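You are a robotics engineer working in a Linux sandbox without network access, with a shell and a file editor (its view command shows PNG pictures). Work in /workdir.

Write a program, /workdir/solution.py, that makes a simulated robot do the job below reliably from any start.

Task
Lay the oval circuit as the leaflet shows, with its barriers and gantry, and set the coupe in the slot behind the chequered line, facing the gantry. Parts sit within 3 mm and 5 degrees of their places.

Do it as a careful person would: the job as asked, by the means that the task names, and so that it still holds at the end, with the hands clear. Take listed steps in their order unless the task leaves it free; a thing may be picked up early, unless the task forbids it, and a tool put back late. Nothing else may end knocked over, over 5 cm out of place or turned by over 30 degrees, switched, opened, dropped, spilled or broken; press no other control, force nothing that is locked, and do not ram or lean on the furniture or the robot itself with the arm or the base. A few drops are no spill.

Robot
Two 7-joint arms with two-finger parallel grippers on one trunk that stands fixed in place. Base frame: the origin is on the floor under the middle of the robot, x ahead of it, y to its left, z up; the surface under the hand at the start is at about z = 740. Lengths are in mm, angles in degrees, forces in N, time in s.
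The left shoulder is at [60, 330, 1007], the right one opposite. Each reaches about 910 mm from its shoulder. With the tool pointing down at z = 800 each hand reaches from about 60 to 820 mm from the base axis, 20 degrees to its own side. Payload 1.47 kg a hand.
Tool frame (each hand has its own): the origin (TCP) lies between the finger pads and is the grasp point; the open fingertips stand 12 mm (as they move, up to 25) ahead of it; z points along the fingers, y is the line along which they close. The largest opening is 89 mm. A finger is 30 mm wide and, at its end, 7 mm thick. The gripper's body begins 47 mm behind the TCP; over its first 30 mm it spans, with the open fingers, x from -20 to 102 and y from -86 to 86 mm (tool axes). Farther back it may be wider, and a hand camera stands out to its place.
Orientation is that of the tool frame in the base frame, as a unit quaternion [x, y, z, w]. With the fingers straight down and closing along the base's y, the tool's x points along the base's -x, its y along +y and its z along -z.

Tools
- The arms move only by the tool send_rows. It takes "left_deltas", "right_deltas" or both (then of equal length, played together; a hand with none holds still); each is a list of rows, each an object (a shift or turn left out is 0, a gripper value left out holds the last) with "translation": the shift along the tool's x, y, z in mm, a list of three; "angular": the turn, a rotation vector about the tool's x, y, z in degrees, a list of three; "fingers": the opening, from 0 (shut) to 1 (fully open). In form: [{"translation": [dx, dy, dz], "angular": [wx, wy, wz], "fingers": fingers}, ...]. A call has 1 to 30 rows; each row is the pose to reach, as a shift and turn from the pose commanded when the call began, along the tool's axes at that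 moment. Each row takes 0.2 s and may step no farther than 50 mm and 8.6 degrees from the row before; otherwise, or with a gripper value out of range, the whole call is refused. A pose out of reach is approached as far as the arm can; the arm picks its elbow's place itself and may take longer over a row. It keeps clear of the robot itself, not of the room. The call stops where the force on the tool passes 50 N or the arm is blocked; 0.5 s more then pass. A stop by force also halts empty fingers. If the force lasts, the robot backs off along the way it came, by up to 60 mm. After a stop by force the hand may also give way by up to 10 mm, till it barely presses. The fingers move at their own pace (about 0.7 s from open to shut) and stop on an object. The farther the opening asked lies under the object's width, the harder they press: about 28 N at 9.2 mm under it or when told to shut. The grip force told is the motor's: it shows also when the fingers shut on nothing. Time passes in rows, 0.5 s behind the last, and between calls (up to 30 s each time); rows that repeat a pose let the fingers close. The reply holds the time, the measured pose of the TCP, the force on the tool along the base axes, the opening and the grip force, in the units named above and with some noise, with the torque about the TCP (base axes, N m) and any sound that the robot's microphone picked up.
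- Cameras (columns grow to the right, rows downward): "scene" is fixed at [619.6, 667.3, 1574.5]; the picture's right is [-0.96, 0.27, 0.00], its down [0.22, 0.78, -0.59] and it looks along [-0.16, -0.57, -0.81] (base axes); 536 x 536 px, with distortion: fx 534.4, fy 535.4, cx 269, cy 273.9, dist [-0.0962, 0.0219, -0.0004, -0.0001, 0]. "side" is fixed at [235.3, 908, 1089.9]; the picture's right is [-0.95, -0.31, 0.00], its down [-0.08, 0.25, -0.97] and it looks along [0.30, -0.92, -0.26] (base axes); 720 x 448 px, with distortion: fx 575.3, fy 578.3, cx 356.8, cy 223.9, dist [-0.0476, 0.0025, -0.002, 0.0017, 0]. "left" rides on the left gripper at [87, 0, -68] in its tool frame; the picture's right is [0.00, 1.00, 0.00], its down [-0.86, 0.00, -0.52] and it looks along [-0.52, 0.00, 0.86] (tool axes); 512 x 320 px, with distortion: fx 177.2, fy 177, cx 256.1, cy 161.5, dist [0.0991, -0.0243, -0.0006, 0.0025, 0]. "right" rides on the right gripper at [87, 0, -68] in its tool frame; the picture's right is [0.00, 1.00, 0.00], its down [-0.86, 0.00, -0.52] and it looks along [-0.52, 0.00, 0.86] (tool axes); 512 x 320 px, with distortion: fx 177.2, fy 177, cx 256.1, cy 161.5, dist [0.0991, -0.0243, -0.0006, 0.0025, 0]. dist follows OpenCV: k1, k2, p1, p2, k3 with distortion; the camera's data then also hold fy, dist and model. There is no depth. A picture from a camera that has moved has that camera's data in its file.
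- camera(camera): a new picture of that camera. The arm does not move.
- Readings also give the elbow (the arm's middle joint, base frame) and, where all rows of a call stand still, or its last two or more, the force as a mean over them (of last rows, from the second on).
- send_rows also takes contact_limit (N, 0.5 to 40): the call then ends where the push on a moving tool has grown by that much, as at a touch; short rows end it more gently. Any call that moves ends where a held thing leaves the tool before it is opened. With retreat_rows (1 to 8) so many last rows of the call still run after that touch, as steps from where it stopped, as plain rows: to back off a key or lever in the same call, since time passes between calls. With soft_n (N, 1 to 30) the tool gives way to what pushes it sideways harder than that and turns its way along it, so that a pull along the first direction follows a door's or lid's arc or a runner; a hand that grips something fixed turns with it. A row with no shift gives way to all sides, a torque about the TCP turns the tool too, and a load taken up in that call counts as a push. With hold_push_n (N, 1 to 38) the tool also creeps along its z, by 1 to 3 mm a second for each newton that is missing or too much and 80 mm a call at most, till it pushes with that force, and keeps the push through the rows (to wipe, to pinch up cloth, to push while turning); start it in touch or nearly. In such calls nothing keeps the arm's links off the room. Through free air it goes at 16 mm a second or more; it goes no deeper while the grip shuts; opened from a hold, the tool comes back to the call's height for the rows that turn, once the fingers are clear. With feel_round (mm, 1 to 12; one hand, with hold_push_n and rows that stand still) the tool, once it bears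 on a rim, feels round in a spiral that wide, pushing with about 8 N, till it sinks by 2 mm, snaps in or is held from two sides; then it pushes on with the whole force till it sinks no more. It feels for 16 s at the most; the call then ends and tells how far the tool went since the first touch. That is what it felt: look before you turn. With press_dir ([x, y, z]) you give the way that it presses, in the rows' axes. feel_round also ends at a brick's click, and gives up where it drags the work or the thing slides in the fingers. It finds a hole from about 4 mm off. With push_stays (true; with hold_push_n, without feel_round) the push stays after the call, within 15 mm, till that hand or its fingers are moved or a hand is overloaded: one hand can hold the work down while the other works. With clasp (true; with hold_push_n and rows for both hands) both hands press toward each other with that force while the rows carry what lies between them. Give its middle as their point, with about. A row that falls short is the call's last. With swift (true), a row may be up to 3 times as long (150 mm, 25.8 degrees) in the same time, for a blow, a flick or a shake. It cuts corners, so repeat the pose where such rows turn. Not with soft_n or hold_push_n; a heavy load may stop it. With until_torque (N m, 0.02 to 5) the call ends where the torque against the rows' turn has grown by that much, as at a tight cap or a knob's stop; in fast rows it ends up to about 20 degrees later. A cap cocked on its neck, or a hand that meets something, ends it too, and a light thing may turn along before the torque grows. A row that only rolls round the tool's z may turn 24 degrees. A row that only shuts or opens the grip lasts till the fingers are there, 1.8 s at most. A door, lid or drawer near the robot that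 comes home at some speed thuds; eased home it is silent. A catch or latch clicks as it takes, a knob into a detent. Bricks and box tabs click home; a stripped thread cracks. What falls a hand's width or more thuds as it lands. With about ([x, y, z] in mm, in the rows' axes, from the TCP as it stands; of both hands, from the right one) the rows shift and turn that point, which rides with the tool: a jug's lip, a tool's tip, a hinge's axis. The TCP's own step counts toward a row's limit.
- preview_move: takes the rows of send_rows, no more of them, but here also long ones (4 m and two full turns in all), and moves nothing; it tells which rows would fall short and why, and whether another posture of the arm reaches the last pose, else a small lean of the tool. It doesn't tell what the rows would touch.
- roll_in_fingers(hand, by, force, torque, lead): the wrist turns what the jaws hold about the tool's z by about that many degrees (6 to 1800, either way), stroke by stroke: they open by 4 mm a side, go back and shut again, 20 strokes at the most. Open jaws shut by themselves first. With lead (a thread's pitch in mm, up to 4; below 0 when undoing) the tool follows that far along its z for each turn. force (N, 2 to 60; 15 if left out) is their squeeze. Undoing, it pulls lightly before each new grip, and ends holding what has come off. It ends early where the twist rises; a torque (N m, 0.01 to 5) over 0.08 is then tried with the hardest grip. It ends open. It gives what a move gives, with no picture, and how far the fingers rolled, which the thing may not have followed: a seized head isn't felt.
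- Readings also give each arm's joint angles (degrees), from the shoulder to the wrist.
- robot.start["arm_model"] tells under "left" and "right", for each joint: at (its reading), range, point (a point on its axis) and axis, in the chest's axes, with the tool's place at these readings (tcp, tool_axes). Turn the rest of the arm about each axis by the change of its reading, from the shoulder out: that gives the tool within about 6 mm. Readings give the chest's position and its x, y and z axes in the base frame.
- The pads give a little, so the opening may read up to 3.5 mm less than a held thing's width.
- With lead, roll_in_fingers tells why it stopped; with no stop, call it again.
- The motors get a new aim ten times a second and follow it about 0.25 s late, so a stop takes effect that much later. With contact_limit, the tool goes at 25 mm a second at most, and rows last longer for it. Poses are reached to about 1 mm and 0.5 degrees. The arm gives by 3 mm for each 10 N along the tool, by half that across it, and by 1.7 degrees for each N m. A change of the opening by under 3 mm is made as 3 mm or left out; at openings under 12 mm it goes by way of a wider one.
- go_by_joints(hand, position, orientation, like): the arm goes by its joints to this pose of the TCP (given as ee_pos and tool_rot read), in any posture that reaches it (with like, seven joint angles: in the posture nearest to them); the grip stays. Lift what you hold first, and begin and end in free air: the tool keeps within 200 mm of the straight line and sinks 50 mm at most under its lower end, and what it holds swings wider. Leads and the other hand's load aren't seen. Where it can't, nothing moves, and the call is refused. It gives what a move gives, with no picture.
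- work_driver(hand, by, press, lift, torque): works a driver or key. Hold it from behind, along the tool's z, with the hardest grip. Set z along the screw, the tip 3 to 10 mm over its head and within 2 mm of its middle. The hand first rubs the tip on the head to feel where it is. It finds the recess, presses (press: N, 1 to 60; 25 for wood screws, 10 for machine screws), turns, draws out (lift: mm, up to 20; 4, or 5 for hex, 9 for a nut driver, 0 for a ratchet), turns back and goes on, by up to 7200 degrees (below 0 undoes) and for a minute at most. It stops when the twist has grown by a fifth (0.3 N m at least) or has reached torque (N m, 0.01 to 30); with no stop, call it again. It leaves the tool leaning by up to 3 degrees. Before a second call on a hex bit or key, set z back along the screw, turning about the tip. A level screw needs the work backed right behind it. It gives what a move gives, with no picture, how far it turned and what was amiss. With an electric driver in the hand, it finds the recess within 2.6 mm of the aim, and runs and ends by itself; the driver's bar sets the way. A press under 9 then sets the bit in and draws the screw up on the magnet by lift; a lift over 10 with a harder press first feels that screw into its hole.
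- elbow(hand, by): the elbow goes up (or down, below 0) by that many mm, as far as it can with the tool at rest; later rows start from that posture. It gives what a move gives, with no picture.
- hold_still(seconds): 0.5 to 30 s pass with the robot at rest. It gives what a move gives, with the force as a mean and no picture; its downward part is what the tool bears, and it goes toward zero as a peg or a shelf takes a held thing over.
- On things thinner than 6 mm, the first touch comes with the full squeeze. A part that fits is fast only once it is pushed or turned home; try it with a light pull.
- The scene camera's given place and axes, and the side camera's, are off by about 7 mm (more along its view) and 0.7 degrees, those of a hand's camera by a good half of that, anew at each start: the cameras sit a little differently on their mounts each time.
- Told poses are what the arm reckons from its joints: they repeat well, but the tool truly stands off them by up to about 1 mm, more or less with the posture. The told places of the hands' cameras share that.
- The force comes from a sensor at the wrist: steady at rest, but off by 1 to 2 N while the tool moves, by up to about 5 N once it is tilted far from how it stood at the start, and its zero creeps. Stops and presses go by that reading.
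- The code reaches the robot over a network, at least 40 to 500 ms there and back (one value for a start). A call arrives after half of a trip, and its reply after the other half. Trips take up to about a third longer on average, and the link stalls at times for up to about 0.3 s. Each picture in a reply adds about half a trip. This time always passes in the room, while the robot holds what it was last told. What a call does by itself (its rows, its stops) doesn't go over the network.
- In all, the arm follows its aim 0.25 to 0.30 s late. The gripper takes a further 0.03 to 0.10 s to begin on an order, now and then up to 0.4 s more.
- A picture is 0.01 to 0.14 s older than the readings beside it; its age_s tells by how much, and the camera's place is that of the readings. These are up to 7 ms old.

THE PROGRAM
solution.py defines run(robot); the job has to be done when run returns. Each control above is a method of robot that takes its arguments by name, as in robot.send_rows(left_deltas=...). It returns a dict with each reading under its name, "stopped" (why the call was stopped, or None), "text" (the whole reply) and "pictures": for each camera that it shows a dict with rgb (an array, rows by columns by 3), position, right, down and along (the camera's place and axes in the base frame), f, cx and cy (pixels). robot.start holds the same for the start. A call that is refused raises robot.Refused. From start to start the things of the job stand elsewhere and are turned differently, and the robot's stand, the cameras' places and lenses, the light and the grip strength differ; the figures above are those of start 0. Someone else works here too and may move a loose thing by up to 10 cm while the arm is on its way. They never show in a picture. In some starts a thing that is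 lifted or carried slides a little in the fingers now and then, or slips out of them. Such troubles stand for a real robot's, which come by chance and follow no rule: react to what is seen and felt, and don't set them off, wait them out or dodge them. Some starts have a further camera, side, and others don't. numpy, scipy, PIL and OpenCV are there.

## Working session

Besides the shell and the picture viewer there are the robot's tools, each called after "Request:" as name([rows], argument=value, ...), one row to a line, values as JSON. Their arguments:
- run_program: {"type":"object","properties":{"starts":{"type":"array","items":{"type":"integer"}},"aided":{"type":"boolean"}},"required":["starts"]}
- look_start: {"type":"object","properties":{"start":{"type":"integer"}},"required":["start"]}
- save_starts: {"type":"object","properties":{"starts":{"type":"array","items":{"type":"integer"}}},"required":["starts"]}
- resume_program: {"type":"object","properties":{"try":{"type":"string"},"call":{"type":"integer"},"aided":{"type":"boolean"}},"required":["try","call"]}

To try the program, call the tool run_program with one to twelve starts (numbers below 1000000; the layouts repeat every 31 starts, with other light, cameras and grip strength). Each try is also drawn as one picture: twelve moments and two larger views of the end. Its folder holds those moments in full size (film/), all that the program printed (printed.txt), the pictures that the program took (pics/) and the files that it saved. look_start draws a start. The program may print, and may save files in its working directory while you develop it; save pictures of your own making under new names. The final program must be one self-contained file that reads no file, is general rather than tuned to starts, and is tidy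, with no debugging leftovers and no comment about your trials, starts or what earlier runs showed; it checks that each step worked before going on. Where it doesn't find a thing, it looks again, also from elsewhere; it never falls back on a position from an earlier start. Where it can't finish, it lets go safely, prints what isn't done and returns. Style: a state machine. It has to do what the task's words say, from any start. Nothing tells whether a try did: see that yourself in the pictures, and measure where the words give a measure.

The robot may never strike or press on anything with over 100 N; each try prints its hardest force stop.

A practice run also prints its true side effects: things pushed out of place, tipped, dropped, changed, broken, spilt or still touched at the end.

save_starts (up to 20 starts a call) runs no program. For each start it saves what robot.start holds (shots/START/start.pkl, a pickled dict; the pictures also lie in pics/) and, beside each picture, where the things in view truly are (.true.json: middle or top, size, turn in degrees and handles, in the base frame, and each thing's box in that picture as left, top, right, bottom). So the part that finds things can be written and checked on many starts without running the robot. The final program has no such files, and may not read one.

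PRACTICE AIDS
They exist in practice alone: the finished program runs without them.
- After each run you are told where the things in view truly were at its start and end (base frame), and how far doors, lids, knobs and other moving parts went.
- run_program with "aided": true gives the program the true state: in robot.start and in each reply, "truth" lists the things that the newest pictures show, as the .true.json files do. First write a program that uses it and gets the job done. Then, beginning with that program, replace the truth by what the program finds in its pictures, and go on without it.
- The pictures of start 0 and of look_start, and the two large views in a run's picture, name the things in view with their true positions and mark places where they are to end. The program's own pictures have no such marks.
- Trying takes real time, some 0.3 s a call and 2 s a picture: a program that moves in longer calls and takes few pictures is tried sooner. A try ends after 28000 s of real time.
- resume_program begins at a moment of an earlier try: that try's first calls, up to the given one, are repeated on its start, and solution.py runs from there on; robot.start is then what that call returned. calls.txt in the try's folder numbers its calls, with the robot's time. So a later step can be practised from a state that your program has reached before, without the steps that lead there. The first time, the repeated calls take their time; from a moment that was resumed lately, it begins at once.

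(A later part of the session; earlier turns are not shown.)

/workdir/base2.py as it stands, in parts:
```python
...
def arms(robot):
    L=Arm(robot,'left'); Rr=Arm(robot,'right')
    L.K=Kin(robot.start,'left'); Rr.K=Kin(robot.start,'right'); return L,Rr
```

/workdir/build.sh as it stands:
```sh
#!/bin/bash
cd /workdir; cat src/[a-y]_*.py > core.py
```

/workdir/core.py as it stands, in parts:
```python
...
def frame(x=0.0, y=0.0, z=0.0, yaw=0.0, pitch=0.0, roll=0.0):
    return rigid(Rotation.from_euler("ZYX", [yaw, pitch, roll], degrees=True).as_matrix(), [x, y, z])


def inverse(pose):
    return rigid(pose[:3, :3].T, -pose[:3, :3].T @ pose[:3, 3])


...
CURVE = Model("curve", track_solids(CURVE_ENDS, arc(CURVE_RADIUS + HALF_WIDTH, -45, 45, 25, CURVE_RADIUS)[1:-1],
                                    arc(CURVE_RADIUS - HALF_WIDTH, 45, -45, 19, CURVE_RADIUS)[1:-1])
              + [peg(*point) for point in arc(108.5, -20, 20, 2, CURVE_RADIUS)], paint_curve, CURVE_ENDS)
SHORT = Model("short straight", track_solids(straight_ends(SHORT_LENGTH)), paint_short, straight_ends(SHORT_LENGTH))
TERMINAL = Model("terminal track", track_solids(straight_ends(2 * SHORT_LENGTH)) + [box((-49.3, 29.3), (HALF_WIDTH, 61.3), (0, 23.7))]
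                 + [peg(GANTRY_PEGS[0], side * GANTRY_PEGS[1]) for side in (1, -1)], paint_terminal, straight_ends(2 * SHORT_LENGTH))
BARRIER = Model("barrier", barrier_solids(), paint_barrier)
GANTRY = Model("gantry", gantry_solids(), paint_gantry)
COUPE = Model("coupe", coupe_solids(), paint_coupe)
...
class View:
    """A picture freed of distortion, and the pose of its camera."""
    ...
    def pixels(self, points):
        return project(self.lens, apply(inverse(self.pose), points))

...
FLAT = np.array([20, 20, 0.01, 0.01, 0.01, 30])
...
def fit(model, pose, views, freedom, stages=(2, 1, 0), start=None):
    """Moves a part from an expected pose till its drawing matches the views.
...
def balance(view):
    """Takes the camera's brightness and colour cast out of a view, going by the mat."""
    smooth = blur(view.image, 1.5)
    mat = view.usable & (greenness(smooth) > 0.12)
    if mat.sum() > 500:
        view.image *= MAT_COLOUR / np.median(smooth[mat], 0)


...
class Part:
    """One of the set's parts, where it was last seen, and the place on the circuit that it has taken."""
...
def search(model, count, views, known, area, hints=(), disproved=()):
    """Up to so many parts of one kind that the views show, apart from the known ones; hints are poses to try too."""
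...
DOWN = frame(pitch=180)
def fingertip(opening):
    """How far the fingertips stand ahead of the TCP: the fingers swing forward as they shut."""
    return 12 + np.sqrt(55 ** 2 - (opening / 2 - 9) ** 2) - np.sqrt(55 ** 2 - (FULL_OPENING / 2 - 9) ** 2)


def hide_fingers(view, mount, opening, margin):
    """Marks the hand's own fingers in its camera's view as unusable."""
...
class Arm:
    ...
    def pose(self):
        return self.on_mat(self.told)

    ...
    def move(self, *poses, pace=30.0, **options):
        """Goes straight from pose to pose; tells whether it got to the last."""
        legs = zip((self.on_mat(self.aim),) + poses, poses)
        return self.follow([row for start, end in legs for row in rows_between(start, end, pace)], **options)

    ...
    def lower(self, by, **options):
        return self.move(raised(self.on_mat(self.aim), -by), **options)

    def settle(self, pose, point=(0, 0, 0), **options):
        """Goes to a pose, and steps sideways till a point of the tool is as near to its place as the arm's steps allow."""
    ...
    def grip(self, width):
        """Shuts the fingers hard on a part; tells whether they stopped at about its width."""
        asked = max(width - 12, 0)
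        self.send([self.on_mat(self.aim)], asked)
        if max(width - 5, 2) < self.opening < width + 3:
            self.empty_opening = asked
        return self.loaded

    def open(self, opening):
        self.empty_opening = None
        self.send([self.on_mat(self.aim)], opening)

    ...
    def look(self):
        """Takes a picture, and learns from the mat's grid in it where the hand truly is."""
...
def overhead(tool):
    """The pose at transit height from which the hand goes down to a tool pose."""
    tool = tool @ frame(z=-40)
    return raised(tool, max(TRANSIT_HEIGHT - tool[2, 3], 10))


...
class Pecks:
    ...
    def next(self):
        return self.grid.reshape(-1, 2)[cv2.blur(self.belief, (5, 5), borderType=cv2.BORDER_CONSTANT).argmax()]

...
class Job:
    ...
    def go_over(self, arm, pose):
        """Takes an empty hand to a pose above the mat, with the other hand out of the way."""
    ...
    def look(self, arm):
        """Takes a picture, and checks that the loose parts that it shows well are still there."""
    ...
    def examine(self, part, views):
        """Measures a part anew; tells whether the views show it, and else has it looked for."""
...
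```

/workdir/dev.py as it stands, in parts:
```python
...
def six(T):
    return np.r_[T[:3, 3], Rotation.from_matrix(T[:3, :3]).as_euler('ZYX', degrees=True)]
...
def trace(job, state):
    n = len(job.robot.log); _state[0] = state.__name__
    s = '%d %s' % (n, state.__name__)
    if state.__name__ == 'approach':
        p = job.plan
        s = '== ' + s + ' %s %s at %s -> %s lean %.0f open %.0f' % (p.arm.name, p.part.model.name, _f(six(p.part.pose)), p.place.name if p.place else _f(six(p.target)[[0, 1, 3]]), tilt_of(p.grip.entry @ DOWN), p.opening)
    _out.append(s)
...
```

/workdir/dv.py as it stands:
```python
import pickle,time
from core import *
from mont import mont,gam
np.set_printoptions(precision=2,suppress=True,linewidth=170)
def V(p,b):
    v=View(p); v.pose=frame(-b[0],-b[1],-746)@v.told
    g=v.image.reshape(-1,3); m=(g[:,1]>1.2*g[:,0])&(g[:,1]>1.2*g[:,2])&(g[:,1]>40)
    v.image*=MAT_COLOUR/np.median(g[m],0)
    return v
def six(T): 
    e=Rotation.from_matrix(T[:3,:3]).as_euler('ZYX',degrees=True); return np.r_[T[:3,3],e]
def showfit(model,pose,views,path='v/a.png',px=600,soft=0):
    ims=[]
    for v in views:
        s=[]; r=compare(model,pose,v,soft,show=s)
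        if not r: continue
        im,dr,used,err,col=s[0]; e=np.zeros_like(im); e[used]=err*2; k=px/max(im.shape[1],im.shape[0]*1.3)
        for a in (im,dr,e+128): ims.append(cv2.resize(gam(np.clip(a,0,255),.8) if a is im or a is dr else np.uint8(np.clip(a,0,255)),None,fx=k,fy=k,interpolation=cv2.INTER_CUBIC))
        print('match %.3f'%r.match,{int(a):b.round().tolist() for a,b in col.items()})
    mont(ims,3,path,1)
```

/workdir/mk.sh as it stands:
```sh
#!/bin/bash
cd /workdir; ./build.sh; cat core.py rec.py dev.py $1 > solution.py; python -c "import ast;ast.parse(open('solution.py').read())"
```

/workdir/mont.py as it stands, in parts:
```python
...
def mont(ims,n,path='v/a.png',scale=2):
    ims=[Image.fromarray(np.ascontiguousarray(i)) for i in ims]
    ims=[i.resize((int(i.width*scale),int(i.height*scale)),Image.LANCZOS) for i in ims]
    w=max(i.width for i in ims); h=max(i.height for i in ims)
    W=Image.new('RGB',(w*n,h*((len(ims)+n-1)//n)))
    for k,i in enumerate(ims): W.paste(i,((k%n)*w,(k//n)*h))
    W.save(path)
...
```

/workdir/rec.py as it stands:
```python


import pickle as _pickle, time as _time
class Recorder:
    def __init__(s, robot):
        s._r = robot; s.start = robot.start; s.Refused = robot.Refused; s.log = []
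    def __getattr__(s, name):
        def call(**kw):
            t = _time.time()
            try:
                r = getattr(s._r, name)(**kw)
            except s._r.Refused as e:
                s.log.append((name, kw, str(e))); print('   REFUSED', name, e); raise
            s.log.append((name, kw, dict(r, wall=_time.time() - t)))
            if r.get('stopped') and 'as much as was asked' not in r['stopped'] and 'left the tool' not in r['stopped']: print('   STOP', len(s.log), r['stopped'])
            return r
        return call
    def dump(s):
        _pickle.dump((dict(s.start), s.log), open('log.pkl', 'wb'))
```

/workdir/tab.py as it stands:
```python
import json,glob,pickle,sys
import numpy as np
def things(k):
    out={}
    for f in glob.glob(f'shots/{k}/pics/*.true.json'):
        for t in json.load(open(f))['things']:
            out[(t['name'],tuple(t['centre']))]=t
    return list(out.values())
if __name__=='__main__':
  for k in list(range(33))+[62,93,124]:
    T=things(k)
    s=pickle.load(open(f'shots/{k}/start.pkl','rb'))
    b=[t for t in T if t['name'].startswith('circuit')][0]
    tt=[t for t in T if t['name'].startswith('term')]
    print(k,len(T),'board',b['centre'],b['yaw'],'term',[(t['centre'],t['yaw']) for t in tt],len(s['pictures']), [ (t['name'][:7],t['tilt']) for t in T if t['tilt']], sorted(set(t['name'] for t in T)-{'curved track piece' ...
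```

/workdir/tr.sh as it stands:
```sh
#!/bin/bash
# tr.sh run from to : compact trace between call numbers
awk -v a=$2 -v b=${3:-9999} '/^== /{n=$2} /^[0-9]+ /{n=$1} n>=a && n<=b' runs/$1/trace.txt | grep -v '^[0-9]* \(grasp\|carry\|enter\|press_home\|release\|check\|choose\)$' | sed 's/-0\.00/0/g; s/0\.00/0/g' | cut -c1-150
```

```bash
cd /workdir && for d in runs/013_start2 runs/014_start*; do awk -v r=${d#*start} '/^== /{a=$5" "$6} /recover/{f=1} f&&/LOSE/{l=$0} f&&/search/{print r, l, "=>", $0; f=0}' $d/trace.txt; done | sed 's/-0\.00/0/g; s/0\.00/0/g; s/  */ /g; s/LOSE//; s/search [a-z ]* 1 2//' ; echo; for d in runs/014_start*; do grep -B3 "LOSE" $d/trace.txt | grep -A1 "refresh\|examine" | grep -B1 LOSE | grep -v '^--' | sed "s/^/${d#*start}/" ; done | sed 's/-0\.00/0/g; s/0\.00/0/g; s/  */ /g'
```

```text
2  short straight [49.6 -224.6 23.5 -0.17 0.12 -0.16] =>  1s [51.1 -222.7 0 4.50 0 0]
2  curve [-66.2 -185.3 23.7 24.1 -0.02 0.14] =>  1s [-79.1 -193.7 0.01 44.7 -0.01 0.01]
2  barrier [77.9 158.3 30.1 66.3 -0.05 -0.23] =>  1s [84.0 160.7 6.28 40.5 7.67 -0.86]
0  curve [-117.9 -283.9 23.3 -82.2 -0.05 0.08] =>  1s [-126.7 -311.1 0.03 -89.3 -0.02 0]
1  barrier [7.37 -185.1 28.1 -33.6 -0.28 0.10] =>  1s [15.1 -190.0 7.72 -61.8 9.06 -0.58]
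11  short straight [74.8 -224.3 23.6 89.9 -0.18 0.01] =>  1s [56.4 -214.3 0 94.6 0 0]
11  barrier [100.7 -285.4 35.9 79.1 0.05 -0.19] =>  0s [135.8 -316.5 0.01 87.4 0 0]
11  barrier [101.7 -183.4 39.2 -83.6 0.13 0.40] =>  0s [132.9 -189.3 0.01 -90.3 0 0]
12  curve [-37.1 123.9 23.2 -104.1 -0.11 -0.15] =>  1s [-50.6 122.9 0.01 -85.5 0 0]
12  barrier [78.1 160.4 31.0 178.1 -0.14 -0.18] =>  1s [83.6 167.1 6.11 -162.8 -7.29 -3.64]
13  short straight [-69.2 228.4 29.1 -127.5 0.23 -0.19] =>  1s [-67.1 259.0 0 50.1 0 0]
3  curve [-70.1 125.5 27.7 -135.2 0.08 -0.01] =>  3s [-66.1 120.6 5.23 -135.4 4.00 2.95]
4  curve [-101.8 231.9 23.5 -109.7 0.07 0.02] =>  1s [-115.9 289.7 0.03 -97.3 0 0]
4  curve [-103.9 244.1 22.4 -107.8 0.15 0.15] =>  1s [-116.6 290.2 0.03 -97.1 -0.01 0]
4  coupe [31.7 -201.3 38.5 -89.9 0.09 -0.23] =>  2s [42.1 -259.2 1.34 -91.0 -3.12 -0.79]
4  coupe [52.3 7.26 74.8 -90.8 0.32 2.25] =>  27s
5  barrier [71.0 -145.3 35.8 45.6 -0.01 0.06] =>  6s [76.2 -151.8 0.88 43.7 -0.36 89.2]
6  short straight [-97.7 -133.2 31.4 83.3 0.10 -0.07] =>  2s [-97.8 -152.5 7.81 104.6 -5.56 -9.34]

0 examine short straight 0.28 8558 [-112.9 -134.8 0 129.8 0 0] [0.11 -0.06 -0.06 -0.01 0.01 0.04]
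0 LOSE short straight [-112.9 -134.9 0.06 129.8 -0.01 0.01]
1 examine barrier 0.09 1370 [133.3 -189.7 0 -90.1 0 0] [-0.06 0.08 0 0 0 0.03]
1 LOSE barrier [133.2 -189.7 0 -90.1 0 0]
11 examine barrier 0.37 1522 [132.3 -356.7 0 89.8 0 0] [0.10 -0.19 0 0 0 -0.01]
11 LOSE barrier [132.2 -356.8 0 89.8 0 0]
13 refresh barrier 0.92 [8.72 -11.2 1.37 -3.59 -0.31 -0.86]
13 LOSE barrier [-174.5 71.0 14.7 89.3 -4.67 -77.4]
13 refresh short straight 0.17 [-0.32 0.39 0 0 0 0.69]
13 LOSE short straight [-100.1 200.6 0 -134.9 0 0]
4 examine short straight 0.35 8060 [-85.3 152.2 -0.63 139.5 -0.44 0.66] [0.15 0.39 -0.61 0.65 -0.44 -0.13]
4 LOSE short straight [-84.9 152.4 -0.02 139.6 0 0.02]
6 examine curve 0.29 15239 [43.2 210.2 0 -78.6 0 0] [0.04 0.02 0 0 0 0.04]
6 LOSE curve [43.2 210.2 0 -78.6 0 0]
6 examine gantry 0.60 3650 [75.1 -45.5 10.0 -90.2 0 0] [-0.45 0.12 0 0 0 -0.13]
6 LOSE gantry [75.0 -45.9 10.0 -90.0 0 0]
```

```bash
cd /workdir && python - <<'E'
import glob,re,pickle,numpy as np
for d in sorted(glob.glob('runs/014_start*'),key=lambda d:int(d.split('start')[1])):
    L=open(d+'/trace.txt').read().split('\n'); s,log=pickle.load(open(d+'/log.pkl','rb'))
    for i,l in enumerate(L):
        if l.startswith('== '): head=l
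        if re.match(r'\d+ grasp',l): n=int(l.split()[0])
        if 'did not get hold' in l or (re.match(r'\d+ carry',l) and 'coupe' in head and 'hold' in L[i-1]):
            a=head.split()[3]
            rs=[log[k][2] for k in (n+1,n+2)]
            print(d.split('start')[1],n,'FAIL' if 'hold of' in l else 'ok  ',head.split()[4],re.search(r'at (\[.*?\])',head).group(1),re.search(r'lean.*',head).group(0),'| o',rs[1][a+'_opening'],'dz %.1f'%(rs[1][a+'_ee_pos'][2]-rs[0][a+'_ee_pos'][2]),'F',rs[1][a+'_force'][2],'stop' if rs[0]['stopped'] else '')
E
grep -h "pin \|seat.*" runs/014_start*/trace.txt | grep -A1 pin | grep -v '^--' | paste - - | sed 's/  */ /g' | cut -c1-90
```

```text
0 358 ok   coupe [75.3 -366.0 5.12 -90.3 -0.09 0.32] lean 8 open 51 | o 30.8 dz 1.7 F 3.3 
0 378 ok   coupe [-0.36 25.7 0.94 -89.6 -2.91 -1.05] lean 8 open 51 | o 32.1 dz 0.1 F 0.2 
1 327 ok   coupe [61.7 -325.3 3.85 -116.2 -7.69 3.76] lean 8 open 51 | o 31.3 dz -0.3 F -0.5 
3 316 FAIL coupe [75.2 -355.3 6.23 -129.7 -2.99 0.52] lean 8 open 51 | o 25.2 dz 4.0 F 7.4 
3 326 FAIL coupe [74.9 -355.2 6.33 -129.5 -3.65 -0.77] lean 8 open 51 | o 24.8 dz 4.6 F 7.2 
3 336 ok   coupe [74.6 -354.2 6.38 -128.5 -2.98 -0.67] lean 8 open 51 | o 31.9 dz 0.0 F 0.3 
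4 380 ok   coupe [75.3 -366.0 5.01 -90.3 -0.09 -0.02] lean 8 open 51 | o 30.4 dz 2.9 F 5.2 
4 396 FAIL coupe [42.1 -259.2 1.34 -91.0 -3.12 -0.79] lean 8 open 51 | o 25.2 dz 3.8 F 6.5 
4 411 ok   coupe [36.8 -260.6 1.23 -96.9 -3.12 0.19] lean 8 open 51 | o 31.2 dz 0.2 F 0.1 
5 323 ok   coupe [75.2 -365.9 5.01 -90.1 0.07 -0.08] lean 8 open 51 | o 31.2 dz 0.0 F -0.2 
6 352 ok   coupe [75.4 -366.1 4.97 -90.3 -0.19 0.35] lean 8 open 51 | o 30.4 dz 2.9 F 5.5 
8 334 ok   coupe [75.5 -365.9 4.96 -90.2 0.01 0.89] lean 16 open 51 | o 30.8 dz 0.1 F 0.6 
9 317 ok   coupe [75.4 -366.1 4.99 -90.2 0.02 0.43] lean 16 open 51 | o 30.8 dz 0.3 F -0.4 
9 339 ok   coupe [-0.27 51.5 1.20 -89.2 -3.20 -0.78] lean 8 open 51 | o 31.6 dz -0.1 F 0.2 
10 218 FAIL barrier [133.5 335.3 -0.00 -90.1 0.00 0.00] lean 13 open 21 | o 20.9 dz -0.1 F 4.0 
10 227 FAIL barrier [133.3 335.3 -0.00 -90.0 -0.00 -0.00] lean 13 open 21 | o 20.9 dz 0.0 F 5.1 
10 303 ok   coupe [57.1 -412.6 2.41 -105.4 8.80 -0.89] lean 0 open 51 | o 31.9 dz 0.2 F 0.5 
10 322 FAIL coupe [-125.6 -175.3 1.19 135.1 -3.39 0.82] lean 8 open 51 | o 25.2 dz 3.4 F 4.3 
10 332 ok   coupe [-125.6 -175.1 1.02 135.1 -3.48 0.30] lean 8 open 51 | o 31.7 dz 0.4 F 0.9 
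11 336 ok   coupe [75.3 -366.1 4.80 -90.3 -0.20 0.05] lean 8 open 51 | o 31.4 dz 0.3 F 0.8 
12 362 ok   coupe [80.4 -352.7 4.91 6.43 0.50 0.38] lean 0 open 51 | o 31.9 dz 0.0 F 0.6 
12 381 FAIL coupe [-125.2 -174.5 1.15 134.8 -3.48 0.29] lean 8 open 51 | o 25.3 dz 3.4 F 5.8 
12 391 ok   coupe [-125.2 -174.4 1.12 134.9 -3.22 0.32] lean 8 open 51 | o 31.5 dz 1.5 F 2.9 
13 397 ok   coupe [75.3 -366.0 4.91 -90.3 -0.22 0.57] lean 16 open 51 | o 30.7 dz 0.0 F 0.1 
 pin -0.49 0.30 True	 seat [-0.42 -0.05 0.54 -0.05 0.09 -0.33] [0.60 0.10 0.80] True
 pin 1.60 -0.10 True	 seat [1.15 0.58 1.54 0.01 -0.37 0.34] [0.20 0.60 0.50] True
 pin -1.32 0.40 True	 seat [-0.01 0.01 1.19 0.14 0.17 -0.41] [-0.30 -0.70 0.40] True
 pin -0.06 0.70 True	 seat [-0.14 1.66 0.48 0.33 -0.21 0.17] [0.60 0.20 0.40] True
 pin -0.63 0.40 True	 seat [-2.21 0.42 0.43 -0.15 0.23 -0.13] [0.70 0.30 0.50] True
 pin -1.12 0.00 True	 seat [-0.24 0.06 1.60 0.25 0.26 -0.16] [0.00 -0.20 1.10] True
 pin -0.88 0.70 True	 seat [0.36 0.20 0.79 -0.30 0.16 0.10] [-0.70 -0.30 0.60] True
 pin 1.38 -0.10 True	 seat [0.27 0.02 1.79 -0.19 0.41 -0.28] [1.30 -0.10 0.20] True
 pin -1.28 -0.10 True	 seat [0.83 -0.22 1.92 -0.05 0.02 -0.22] [-0.90 0.10 1.20] True
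 pin -0.82 0.30 True	 seat [0.48 1.09 1.08 -0.19 0.40 -0.39] [0.00 0.10 1.50] True
 pin 0.03 0.80 True	 seat [-0.42 0.85 0.51 -0.16 -0.11 -0.48] [0.50 -0.20 0.60] True
```

```bash
cd /workdir && cat > rr.py <<'E'
"""rebuild recorded views of a run"""
from off import *
MODELS={m.name:m for m in (CURVE,SHORT,TERMINAL,BARRIER,GANTRY,COUPE)}
class Run:
    def __init__(s,name):
        s.name=name; d='runs/'+name
        s.start,s.log=pickle.load(open(d+'/log.pkl','rb')); s.records=pickle.load(open(d+'/records.pkl','rb')); s.searches=pickle.load(open(d+'/searches.pkl','rb'))
    def view(s,rec):
        (call,name,mount,opening,cal),pose=rec
        v=View(s.log[call-1][2]['pictures'][name]); hide_fingers(v,mount,opening,2 if cal else 12); balance(v); v.pose=pose; v.call=call; v.truth=s.log[call-1][2].get('truth')
        return v
    def parts(s,rec):
        out=[]
        for n,p,*pl in rec:
            q=Part(MODELS[n],p); q.place=pl[0] if pl else None; out.append(q)
        return out
def crop(v,point,r=45,px=500):
    c=v.pixels(np.array([point]))[0]; k=r*v.lens[0]/np.linalg.norm(np.array(point)-v.pose[:3,3])
    M=np.array([[px/2/k,0,px/2-c[0]*px/2/k],[0,px/2/k,px/2-c[1]*px/2/k]])
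    return gam(np.clip(cv2.warpAffine(v.image,M,(px,px),flags=cv2.INTER_CUBIC),0,255),.8)
E
cat > t5.py <<'E'
from rr import *
R=Run('014_start4')
s=[s for s in R.searches if s['model']=='coupe' and s['call']>420]
vs=[R.view(r) for r in s[0]['views']]+[R.view(r) for r in s[2]['views']]
P=np.array([25,45,8.])
vs.sort(key=lambda v:np.linalg.norm(v.pose[:3,3]-P)+1e3*(not 20<v.pixels(P)[1]<300)); print([v.call for v in vs[:6]])
R5=Run('014_start5'); s5=[s for s in R5.searches if s['call']>220][0]
mont([crop(v,P,55) for v in vs[:4]]+[crop(R5.view(r),[80,-156,8],65) for r in s5['views']],3,'v/a.png',1)
E
python t5.py; ./tr.sh 014_start13 17 60 | grep -v "host\|peck\|load" | head -30; grep found runs/014_start13/trace.txt | grep barr
```

```text
[425, 425, 427, 427, 459, 435]
43 look_for_missing
    refresh curve 0.89 [-0.22 0.26 0 0 0 -0.12]
    refresh short straight 0.88 [-0.09 0.15 0 0 0 0.04]
    refresh barrier 0.92 [8.72 -11.2 1.37 -3.59 -0.31 -0.86]
    LOSE barrier [-174.5 71.0 14.7 89.3 -4.67 -77.4]
    refresh curve 0.90 [0.04 0.03 0.01 0 -0.01 0.01]
    refresh barrier 0.85 [0.13 -0.60 0 0 0 -0.21]
    refresh curve 0.91 [-0.02 0.14 0 0.01 0 -0.08]
    refresh curve 0.90 [-0.18 0.06 0 0 0 -0.07]
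    refresh short straight 0.89 [-0.03 -0.03 0 0 0 0.04]
    refresh barrier 0.95 [0.01 0.03 0 0 0 -0.06]
    refresh curve 0.92 [-0.03 0.09 0 0 0 0.02]
    refresh curve 0.89 [0.04 -0.05 0 0 0 0.08]
    refresh coupe 0.65 [0.04 -0.13 0 0 0 0.01]
    refresh barrier 0.88 [0.21 -0.30 0 0 0 0.02]
    refresh barrier 0.83 [-0.31 0.30 0 0 0 0.07]
    refresh curve 0.92 [0.02 0.02 0 0 0 -0.06]
    refresh coupe 0.65 [-0.06 0.21 0 0 0 -0.24]
    refresh barrier 0.91 [0.05 0 0 0 0 0.11]
    refresh barrier 0.92 [0.02 -0.06 0 0 0 -0.05]
== 60 approach right curve at [-20.9 -347.0 0 -74.5 -0.01 0] -> far right curve lean 0 open 76
    refresh curve 0.90 [-0.04 0.14 0 0 0 -0.11]
    refresh coupe 0.80 [0.07 -0.01 0 0 0 0.27]
    examine curve 0.89 14853 [-20.9 -347.0 -0.01 -74.6 0 0] [-0.05 -0.01 0 0 0.01 -0.15]
    found barrier [133.1 190.4 0.00 -89.9 -0.00 0.00]
    found barrier [133.0 -334.8 0.00 -90.0 -0.00 0.00]
    found barrier [125.1 -157.7 0.00 79.5 -0.00 0.00]
    found barrier [-174.5 71.0 14.7 89.3 -4.67 -77.4]
```

View /workdir/v/a.png

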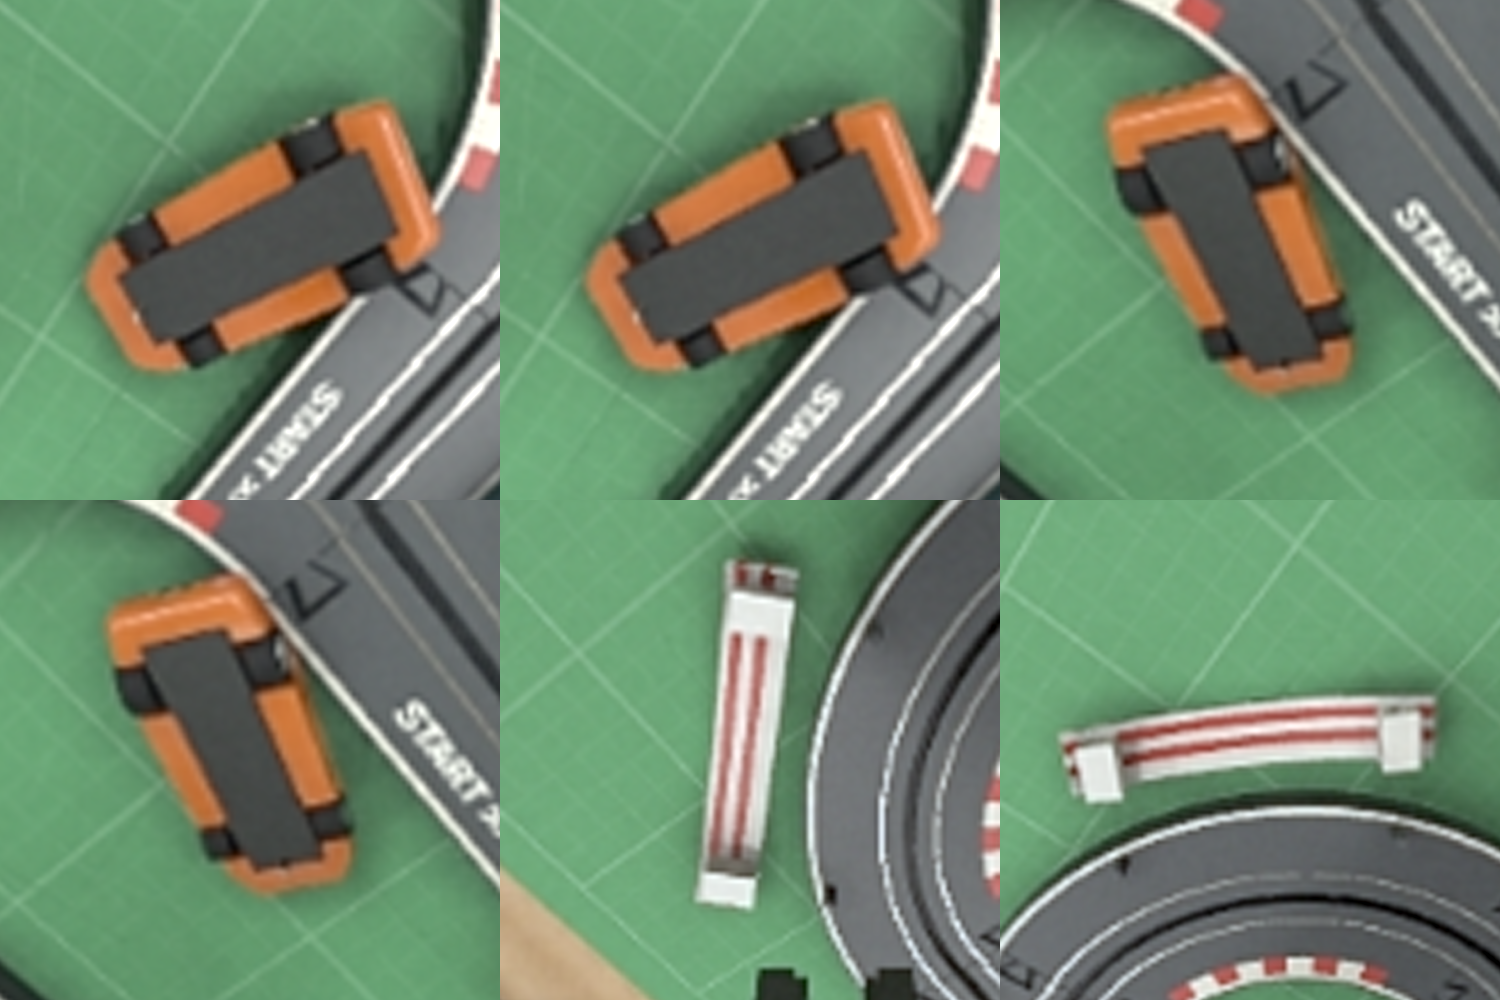

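```bash
cd /workdir && cat > ex4.py <<'E'

class DevJob(Job):
    def choose(self):
        arm = self.arms[1]
        T = next(p for p in self.parts if p.model is TERMINAL).pose
        C = next(p for p in self.parts if p.model is COUPE)
        def at(y, tip, o): return T @ frame(-15, y, tip + fingertip(o)) @ DOWN
        self.go_over(arm, overhead(at(0, 28, 32.6)))
        arm.move(at(0, 40, 32.6), opening=32.6); arm.look()
        for y in (-3, -2, -1, 0, 1, 2, 3, 4.5, 6):
            arm.settle(at(y, 27, arm.opening), pace=8)
            arm.lower(16, pace=1.5, contact_limit=2.5)
            p = inverse(T) @ arm.pose
            print('profile o %.1f gap %.1f tip %.1f' % (arm.opening, 27.9 - p[1, 3] - arm.opening / 2, p[2, 3] - fingertip(arm.opening)), bool(arm.stopped), arm.force)
            arm.move(at(y, 28, 32.6), pace=8)
        arm.move(at(0, 60, 32.6)); v = arm.look()
        print(six(fit(TERMINAL, T, [v], FLAT).pose))
        def on(x, tip): return C.pose @ frame(x, 0, tip + fingertip(32.6)) @ DOWN
        self.go_over(arm, overhead(on(-2, 7)))
        arm.move(on(-2, 40), opening=50); self.examine(C, [arm.look()])
        for x, tip in ((-2, 2), (-2, 4), (-2, 6), (-2, 7.5), (-12, 7.5), (-20, 7.5), (-12, 9), (-20, 9), (-2, 9)):
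            arm.move(on(x, tip), pace=6, contact_limit=5)
            z = (inverse(C.pose) @ arm.pose)[2, 3] - fingertip(32.6)
            ok = arm.grip(32.6)
            print('grip x', x, 'tip %.1f' % z, 'o', arm.opening, 'dz %.1f' % ((inverse(C.pose) @ arm.pose)[2, 3] - fingertip(32.6) - z), arm.force)
            arm.open(50)
            self.examine(C, [arm.look()])
        return self.finish
E
./mk.sh ex4.py
```

```text
(no output)
```

Request:
run_program(starts=[7], aided=true)

```text
start 7: the program ran to its end; ended at 181 s after 95 calls; force stops 0; side effects: none; picture: runs/015_start7/film.png
truly, at the start (base frame, mm): curved track piece middle [445.0, -356.0, 755.0], turned -115.0 degrees; crash barrier middle [667.0, -72.0, 754.0], turned -59.0 degrees; curved track piece middle [417.0, 440.0, 755.0], turned 88.0 degrees; crash barrier middle [680.0, 265.0, 754.0], turned -90.0 degrees; curved track piece middle [481.0, -26.0, 755.0], turned 106.0 degrees; crash barrier middle [681.0, -260.0, 754.0], turned -90.0 degrees; curved track piece middle [482.0, 182.0, 755.0], turned 117.0 degrees; crash barrier middle [689.0, 465.0, 754.0], turned -158.0 degrees; short track piece middle [545.0, 402.0, 751.0], turned -159.0 degrees; short track piece middle [585.0, -174.0, 751.0], turned -178.0 degrees; start gantry middle [615.0, 440.0, 774.0], turned 0.0 degrees; racing coupe middle [615.0, -291.0, 759.0], turned -90.0 degrees; circuit work board middle [540.0, 75.0, 745.0], turned -90.0 degrees; terminal track middle [632.0, 75.0, 758.0], turned -90.0 degrees
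truly, at the end (base frame, mm): curved track piece middle [445.0, -356.0, 755.0], turned -115.0 degrees; crash barrier middle [667.0, -72.0, 754.0], turned -59.0 degrees; curved track piece middle [417.0, 440.0, 755.0], turned 88.0 degrees; crash barrier middle [680.0, 265.0, 754.0], turned -90.0 degrees; curved track piece middle [481.0, -26.0, 755.0], turned 106.0 degrees; crash barrier middle [681.0, -260.0, 754.0], turned -90.0 degrees; curved track piece middle [482.0, 182.0, 755.0], turned 117.0 degrees; crash barrier middle [689.0, 465.0, 754.0], turned -158.0 degrees; short track piece middle [545.0, 402.0, 751.0], turned -159.0 degrees; short track piece middle [585.0, -174.0, 751.0], turned -178.0 degrees; start gantry middle [615.0, 440.0, 774.0], turned 0.0 degrees; racing coupe middle [612.0, -289.0, 759.0], turned -85.0 degrees
profile o 32.8 gap 14.1 tip 14.5 True [-0.4 -0.2  0.2]
profile o 32.8 gap 13.2 tip 14.6 True [0.3 0.  0.6]
profile o 32.8 gap 12.6 tip 14.7 True [-0.3 -0.4  0.7]
profile o 32.8 gap 11.8 tip 14.8 True [-0.3 -0.3  0.9]
profile o 32.8 gap 10.2 tip 14.6 True [-0.3 -0.4  0.5]
profile o 32.8 gap 9.4 tip 14.9 True [-0.2 -0.1  0.2]
profile o 32.8 gap 8.5 tip 14.5 True [-0.5 -0.3  0.4]
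profile o 32.8 gap 7.5 tip 21.4 True [-0.2 -0.3  0. ]
profile o 32.8 gap 5.0 tip 22.4 True [-0.4 -0.6  0.8]
[ 7.53090523e+01  3.94407950e-01  9.15023082e-03 -9.00327909e+01
  1.03744167e-03  1.98516119e-03]
grip x -2 tip 1.6 o 32.1 dz 0.2 [-0.2 -0.3  0. ]
grip x -2 tip 4.0 o 32.1 dz -0.1 [ 0.  -0.3  0. ]
grip x -2 tip 6.2 o 32.1 dz -0.0 [ 0.4 -0.3  0.4]
grip x -2 tip 7.0 o 25.6 dz 4.6 [ 1.3 -0.2  5.3]
grip x -12 tip 3.4 o 32.1 dz -0.2 [ 0.  -0.4  0.3]
grip x -20 tip 7.8 o 20.9 dz 0.4 [ 0.1 -0.2  2.7]
grip x -12 tip 9.0 o 20.9 dz -0.1 [ 0.1 -0.1  0. ]
grip x -20 tip 9.0 o 20.9 dz -0.3 [ 0.1 -0.4  0. ]
grip x -2 tip 8.9 o 20.9 dz -0.0 [ 0.  -0.3  0. ]
Not done: far right curve, far left curve, near right curve, near left curve, right short straight, left short straight, far right barrier, far left barrier, near right barrier, near left barrier, gantry, coupe
```

```bash
cd /workdir && grep "examine" runs/015_start7/trace.txt | cut -c1-80; python tt.py 015_start7 52 95 coupe | cut -c1-120
```

```text
    examine coupe 0.65 2880 [75.3 -363.4 8.36 -90.0 0.78 0.27] [-2.69 -0.19 3.52
    examine coupe 0.64 4037 [75.7 -364.1 7.26 -89.8 -0.16 0.05] [0.68 0.43 -1.09
    examine coupe 0.63 3944 [76.4 -364.4 7.04 -90.1 -0.10 0.15] [0.31 0.65 -0.22
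    examine coupe 0.63 3890 [76.5 -363.8 7.18 -90.6 -0.24 0.13] [-0.54 0.08 0.15
    examine coupe 0.59 3861 [77.0 -360.6 10.0 -90.3 -0.00 -0.00] [-3.26 0.55 2.8
    examine coupe 0.59 3559 [75.9 -359.9 10.0 -88.7 -0.00 0.00] [-0.67 -1.18 0.0
    examine coupe 0.59 3135 [72.1 -358.0 10.0 -85.2 0.00 0.00] [-2.01 -3.75 -0.0
    examine coupe 0.62 3330 [72.0 -358.5 10.0 -85.4 0.00 0.00] [0.55 -0.13 0.00 
    examine coupe 0.62 3066 [72.0 -358.0 10.0 -85.4 0.00 0.00] [-0.50 0.05 -0.00
    examine coupe 0.58 3725 [72.0 -359.2 10.0 -85.5 0.00 0.00] [1.21 -0.06 0.00 
52 se r 2 [74.8 14.6 84.9] [-90.  -0.  -0.] o 32.8 g 0.0 F [0.1, -0.2, -0.5]  
53 cam [([75, -366, 13], -90, 0)]
54 se r 2 [ 74.5  14.3 134.7] [-90.  -0.  -0.] o 32.8 g 0.0 F [0.1, -0.2, 0.3]  
55 go r 0 [  73.8 -364.8  133.8] [-90.   0.   1.] o 32.8 g 0.0 F [0.0, -0.1, -0.2]  
56 se r 3 [  74.4 -363.9   68.5] [-90.   0.   1.] o 49.6 g 0.0 F [0.2, -0.2, -0.1]  
57 cam =
58 se r 6 [  75.  -361.4   34.9] [-90.   1.   0.] o 49.6 g 0.0 F [-0.1, -0.1, 0.1]  
59 se r 1 [  75.  -361.5   35.1] [-90.   1.   0.] o 32.1 g 27.9 F [-0.2, -0.3, 0.0]  
60 se r 1 [  75.  -361.5   35.1] [-90.   1.   0.] o 50.4 g 0.0 F [-0.1, -0.2, 0.1]  
61 cam [([76, -366, 13], -90, 0)]
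62 se r 1 [  75.  -361.5   36.3] [-90.  -0.   0.] o 50.4 g 0.1 F [-0.2, -0.3, -0.1]  
63 se r 1 [  76.1 -361.9   36.2] [-90.  -0.   0.] o 32.1 g 27.7 F [0.0, -0.3, 0.0]  
64 se r 1 [  76.1 -361.9   36.2] [-90.  -0.   0.] o 50.0 g 0.0 F [0.0, -0.2, 0.0]  
65 cam [([76, -367, 13], -90, 0)]
66 se r 1 [  76.  -361.9   38.3] [-90.  -0.   0.] o 50.4 g 0.1 F [0.1, -0.3, 0.0]  
67 se r 1 [  76.3 -362.    38.3] [-90.  -0.   0.] o 32.1 g 27.5 F [0.4, -0.3, 0.4]  
68 se r 1 [  76.2 -362.    38.3] [-90.  -0.   0.] o 49.6 g 0.0 F [0.2, -0.2, 0.0]  
69 cam [([76, -366, 13], -91, 0)]
70 se r 1 [  76.3 -361.9   39.2] [-90.  -0.   0.] o 49.6 g 0.1 F [0.0, 0.0, 0.3]  
71 se r 1 [  78.3 -360.9   43.8] [-90.  -0.   0.] o 25.6 g 12.6 F [1.3, -0.2, 5.3]  
72 se r 1 [  78.2 -360.8   43.8] [-90.  -0.   0.] o 49.6 g 0.0 F [-0.1, -0.3, 0.0]  
73 cam [([77, -365, 15], -90, 3)]
74 se r 3 [  75.1 -348.5   38.5] [-90.   0.   0.] o 49.6 g 0.0 F [0.3, -0.3, -0.1]  
75 se r 1 [  75.1 -348.3   38.3] [-90.   0.   0.] o 32.1 g 27.5 F [0.0, -0.4, 0.3]  
76 se r 1 [  75.  -348.3   38.3] [-90.   0.   0.] o 50.0 g 0.1 F [0.1, -0.4, 0.1]  
77 cam [([76, -366, 14], -88, 3)]
78 se r 2 [  75.1 -339.5   42.8] [-89.  -0.  -0.] o 50.0 g 0.1 F [0.1, -0.2, -0.2]  
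79 se r 1 [  75.6 -339.5   43.2] [-89.  -0.  -0.] o 20.9 g 0.1 F [0.1, -0.2, 2.7]  
80 se r 1 [  75.6 -339.5   42. ] [-89.  -0.  -0.] o 49.6 g 0.0 F [0.1, -0.1, 0.0]  
81 cam [([72, -364, 13], -85, 0)]
82 se r 2 [  70.8 -346.6   43.8] [-85.  -0.  -0.] o 50.0 g 0.1 F [0.0, -0.4, -0.2]  
83 se r 1 [  70.7 -346.4   43.7] [-85.  -0.  -0.] o 20.9 g 0.0 F [0.1, -0.1, 0.0]  
84 se r 1 [  70.7 -346.5   43.7] [-85.  -0.  -0.] o 50.0 g 0.0 F [0.0, -0.2, -0.1]  
85 cam =
86 se r 2 [  70.2 -338.6   44.1] [-85.  -0.  -0.] o 50.0 g 0.2 F [0.2, -0.3, 0.0]  
87 se r 1 [  70.1 -338.8   43.8] [-85.  -0.  -0.] o 20.9 g 0.0 F [0.1, -0.4, 0.0]  
88 se r 1 [  70.1 -338.8   43.8] [-85.  -0.  -0.] o 50.0 g 0.1 F [0.2, -0.5, 0.1]  
89 cam =
90 se r 3 [  71.8 -356.6   43.9] [-86.  -0.  -0.] o 50.0 g 0.1 F [-0.1, -0.2, -0.2]  
91 se r 1 [  71.8 -356.5   43.9] [-85.  -0.  -0.] o 20.9 g 0.2 F [0.0, -0.3, 0.0]  
92 se r 1 [  71.8 -356.5   43.9] [-85.  -0.  -0.] o 50.0 g 0.1 F [0.0, -0.3, -0.1]  
93 cam =
94 se r 4 [  71.4 -355.6  135.5] [-85.  -0.  -0.] o 50.0 g 0.1 F [0.4, 0.0, -0.1]  
95 go r 0 [-210.4 -404.8  303.8] [25. -0.  0.] o 50.0 g 0.0 F [0.1, -0.3, -0.1]  
```

```bash
cd /workdir && cat mk.sh && ./mk.sh && wc -l src/*.py solution.py && ls
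```

```text
#!/bin/bash
cd /workdir; ./build.sh; cat core.py rec.py dev.py $1 > solution.py; python -c "import ast;ast.parse(open('solution.py').read())"
    69 src/a_geometry.py
   214 src/b_models.py
   191 src/c_vision.py
   138 src/d_mat.py
   179 src/e_finding.py
   258 src/f_arm.py
   317 src/g_planning.py
   527 src/h_job.py
  1966 solution.py
  3859 total
an1.py
base2.py
base_explore.py
build.sh
cal.py
cal5.pkl
cal7.pkl
cal7.py
core.py
d1.py
dev.py
dv.py
ex1.py
ex2.py
ex3.py
ex4.py
geo.py
h1.pkl
h1.py
hold
kin.py
l1.py
leaf.py
m1.py
m2.py
m3.py
mk.sh
mont.py
off.py
p1.py
p2.py
pics
rec.py
rp.py
rr.py
ruler.py
runs
shots
sm.py
solution.py
src
src_old1
start0
survey.pkl
t1.py
t2.py
t3.py
t4.py
t5.py
tab.py
tr.sh
tt.py
tune.py
v
```

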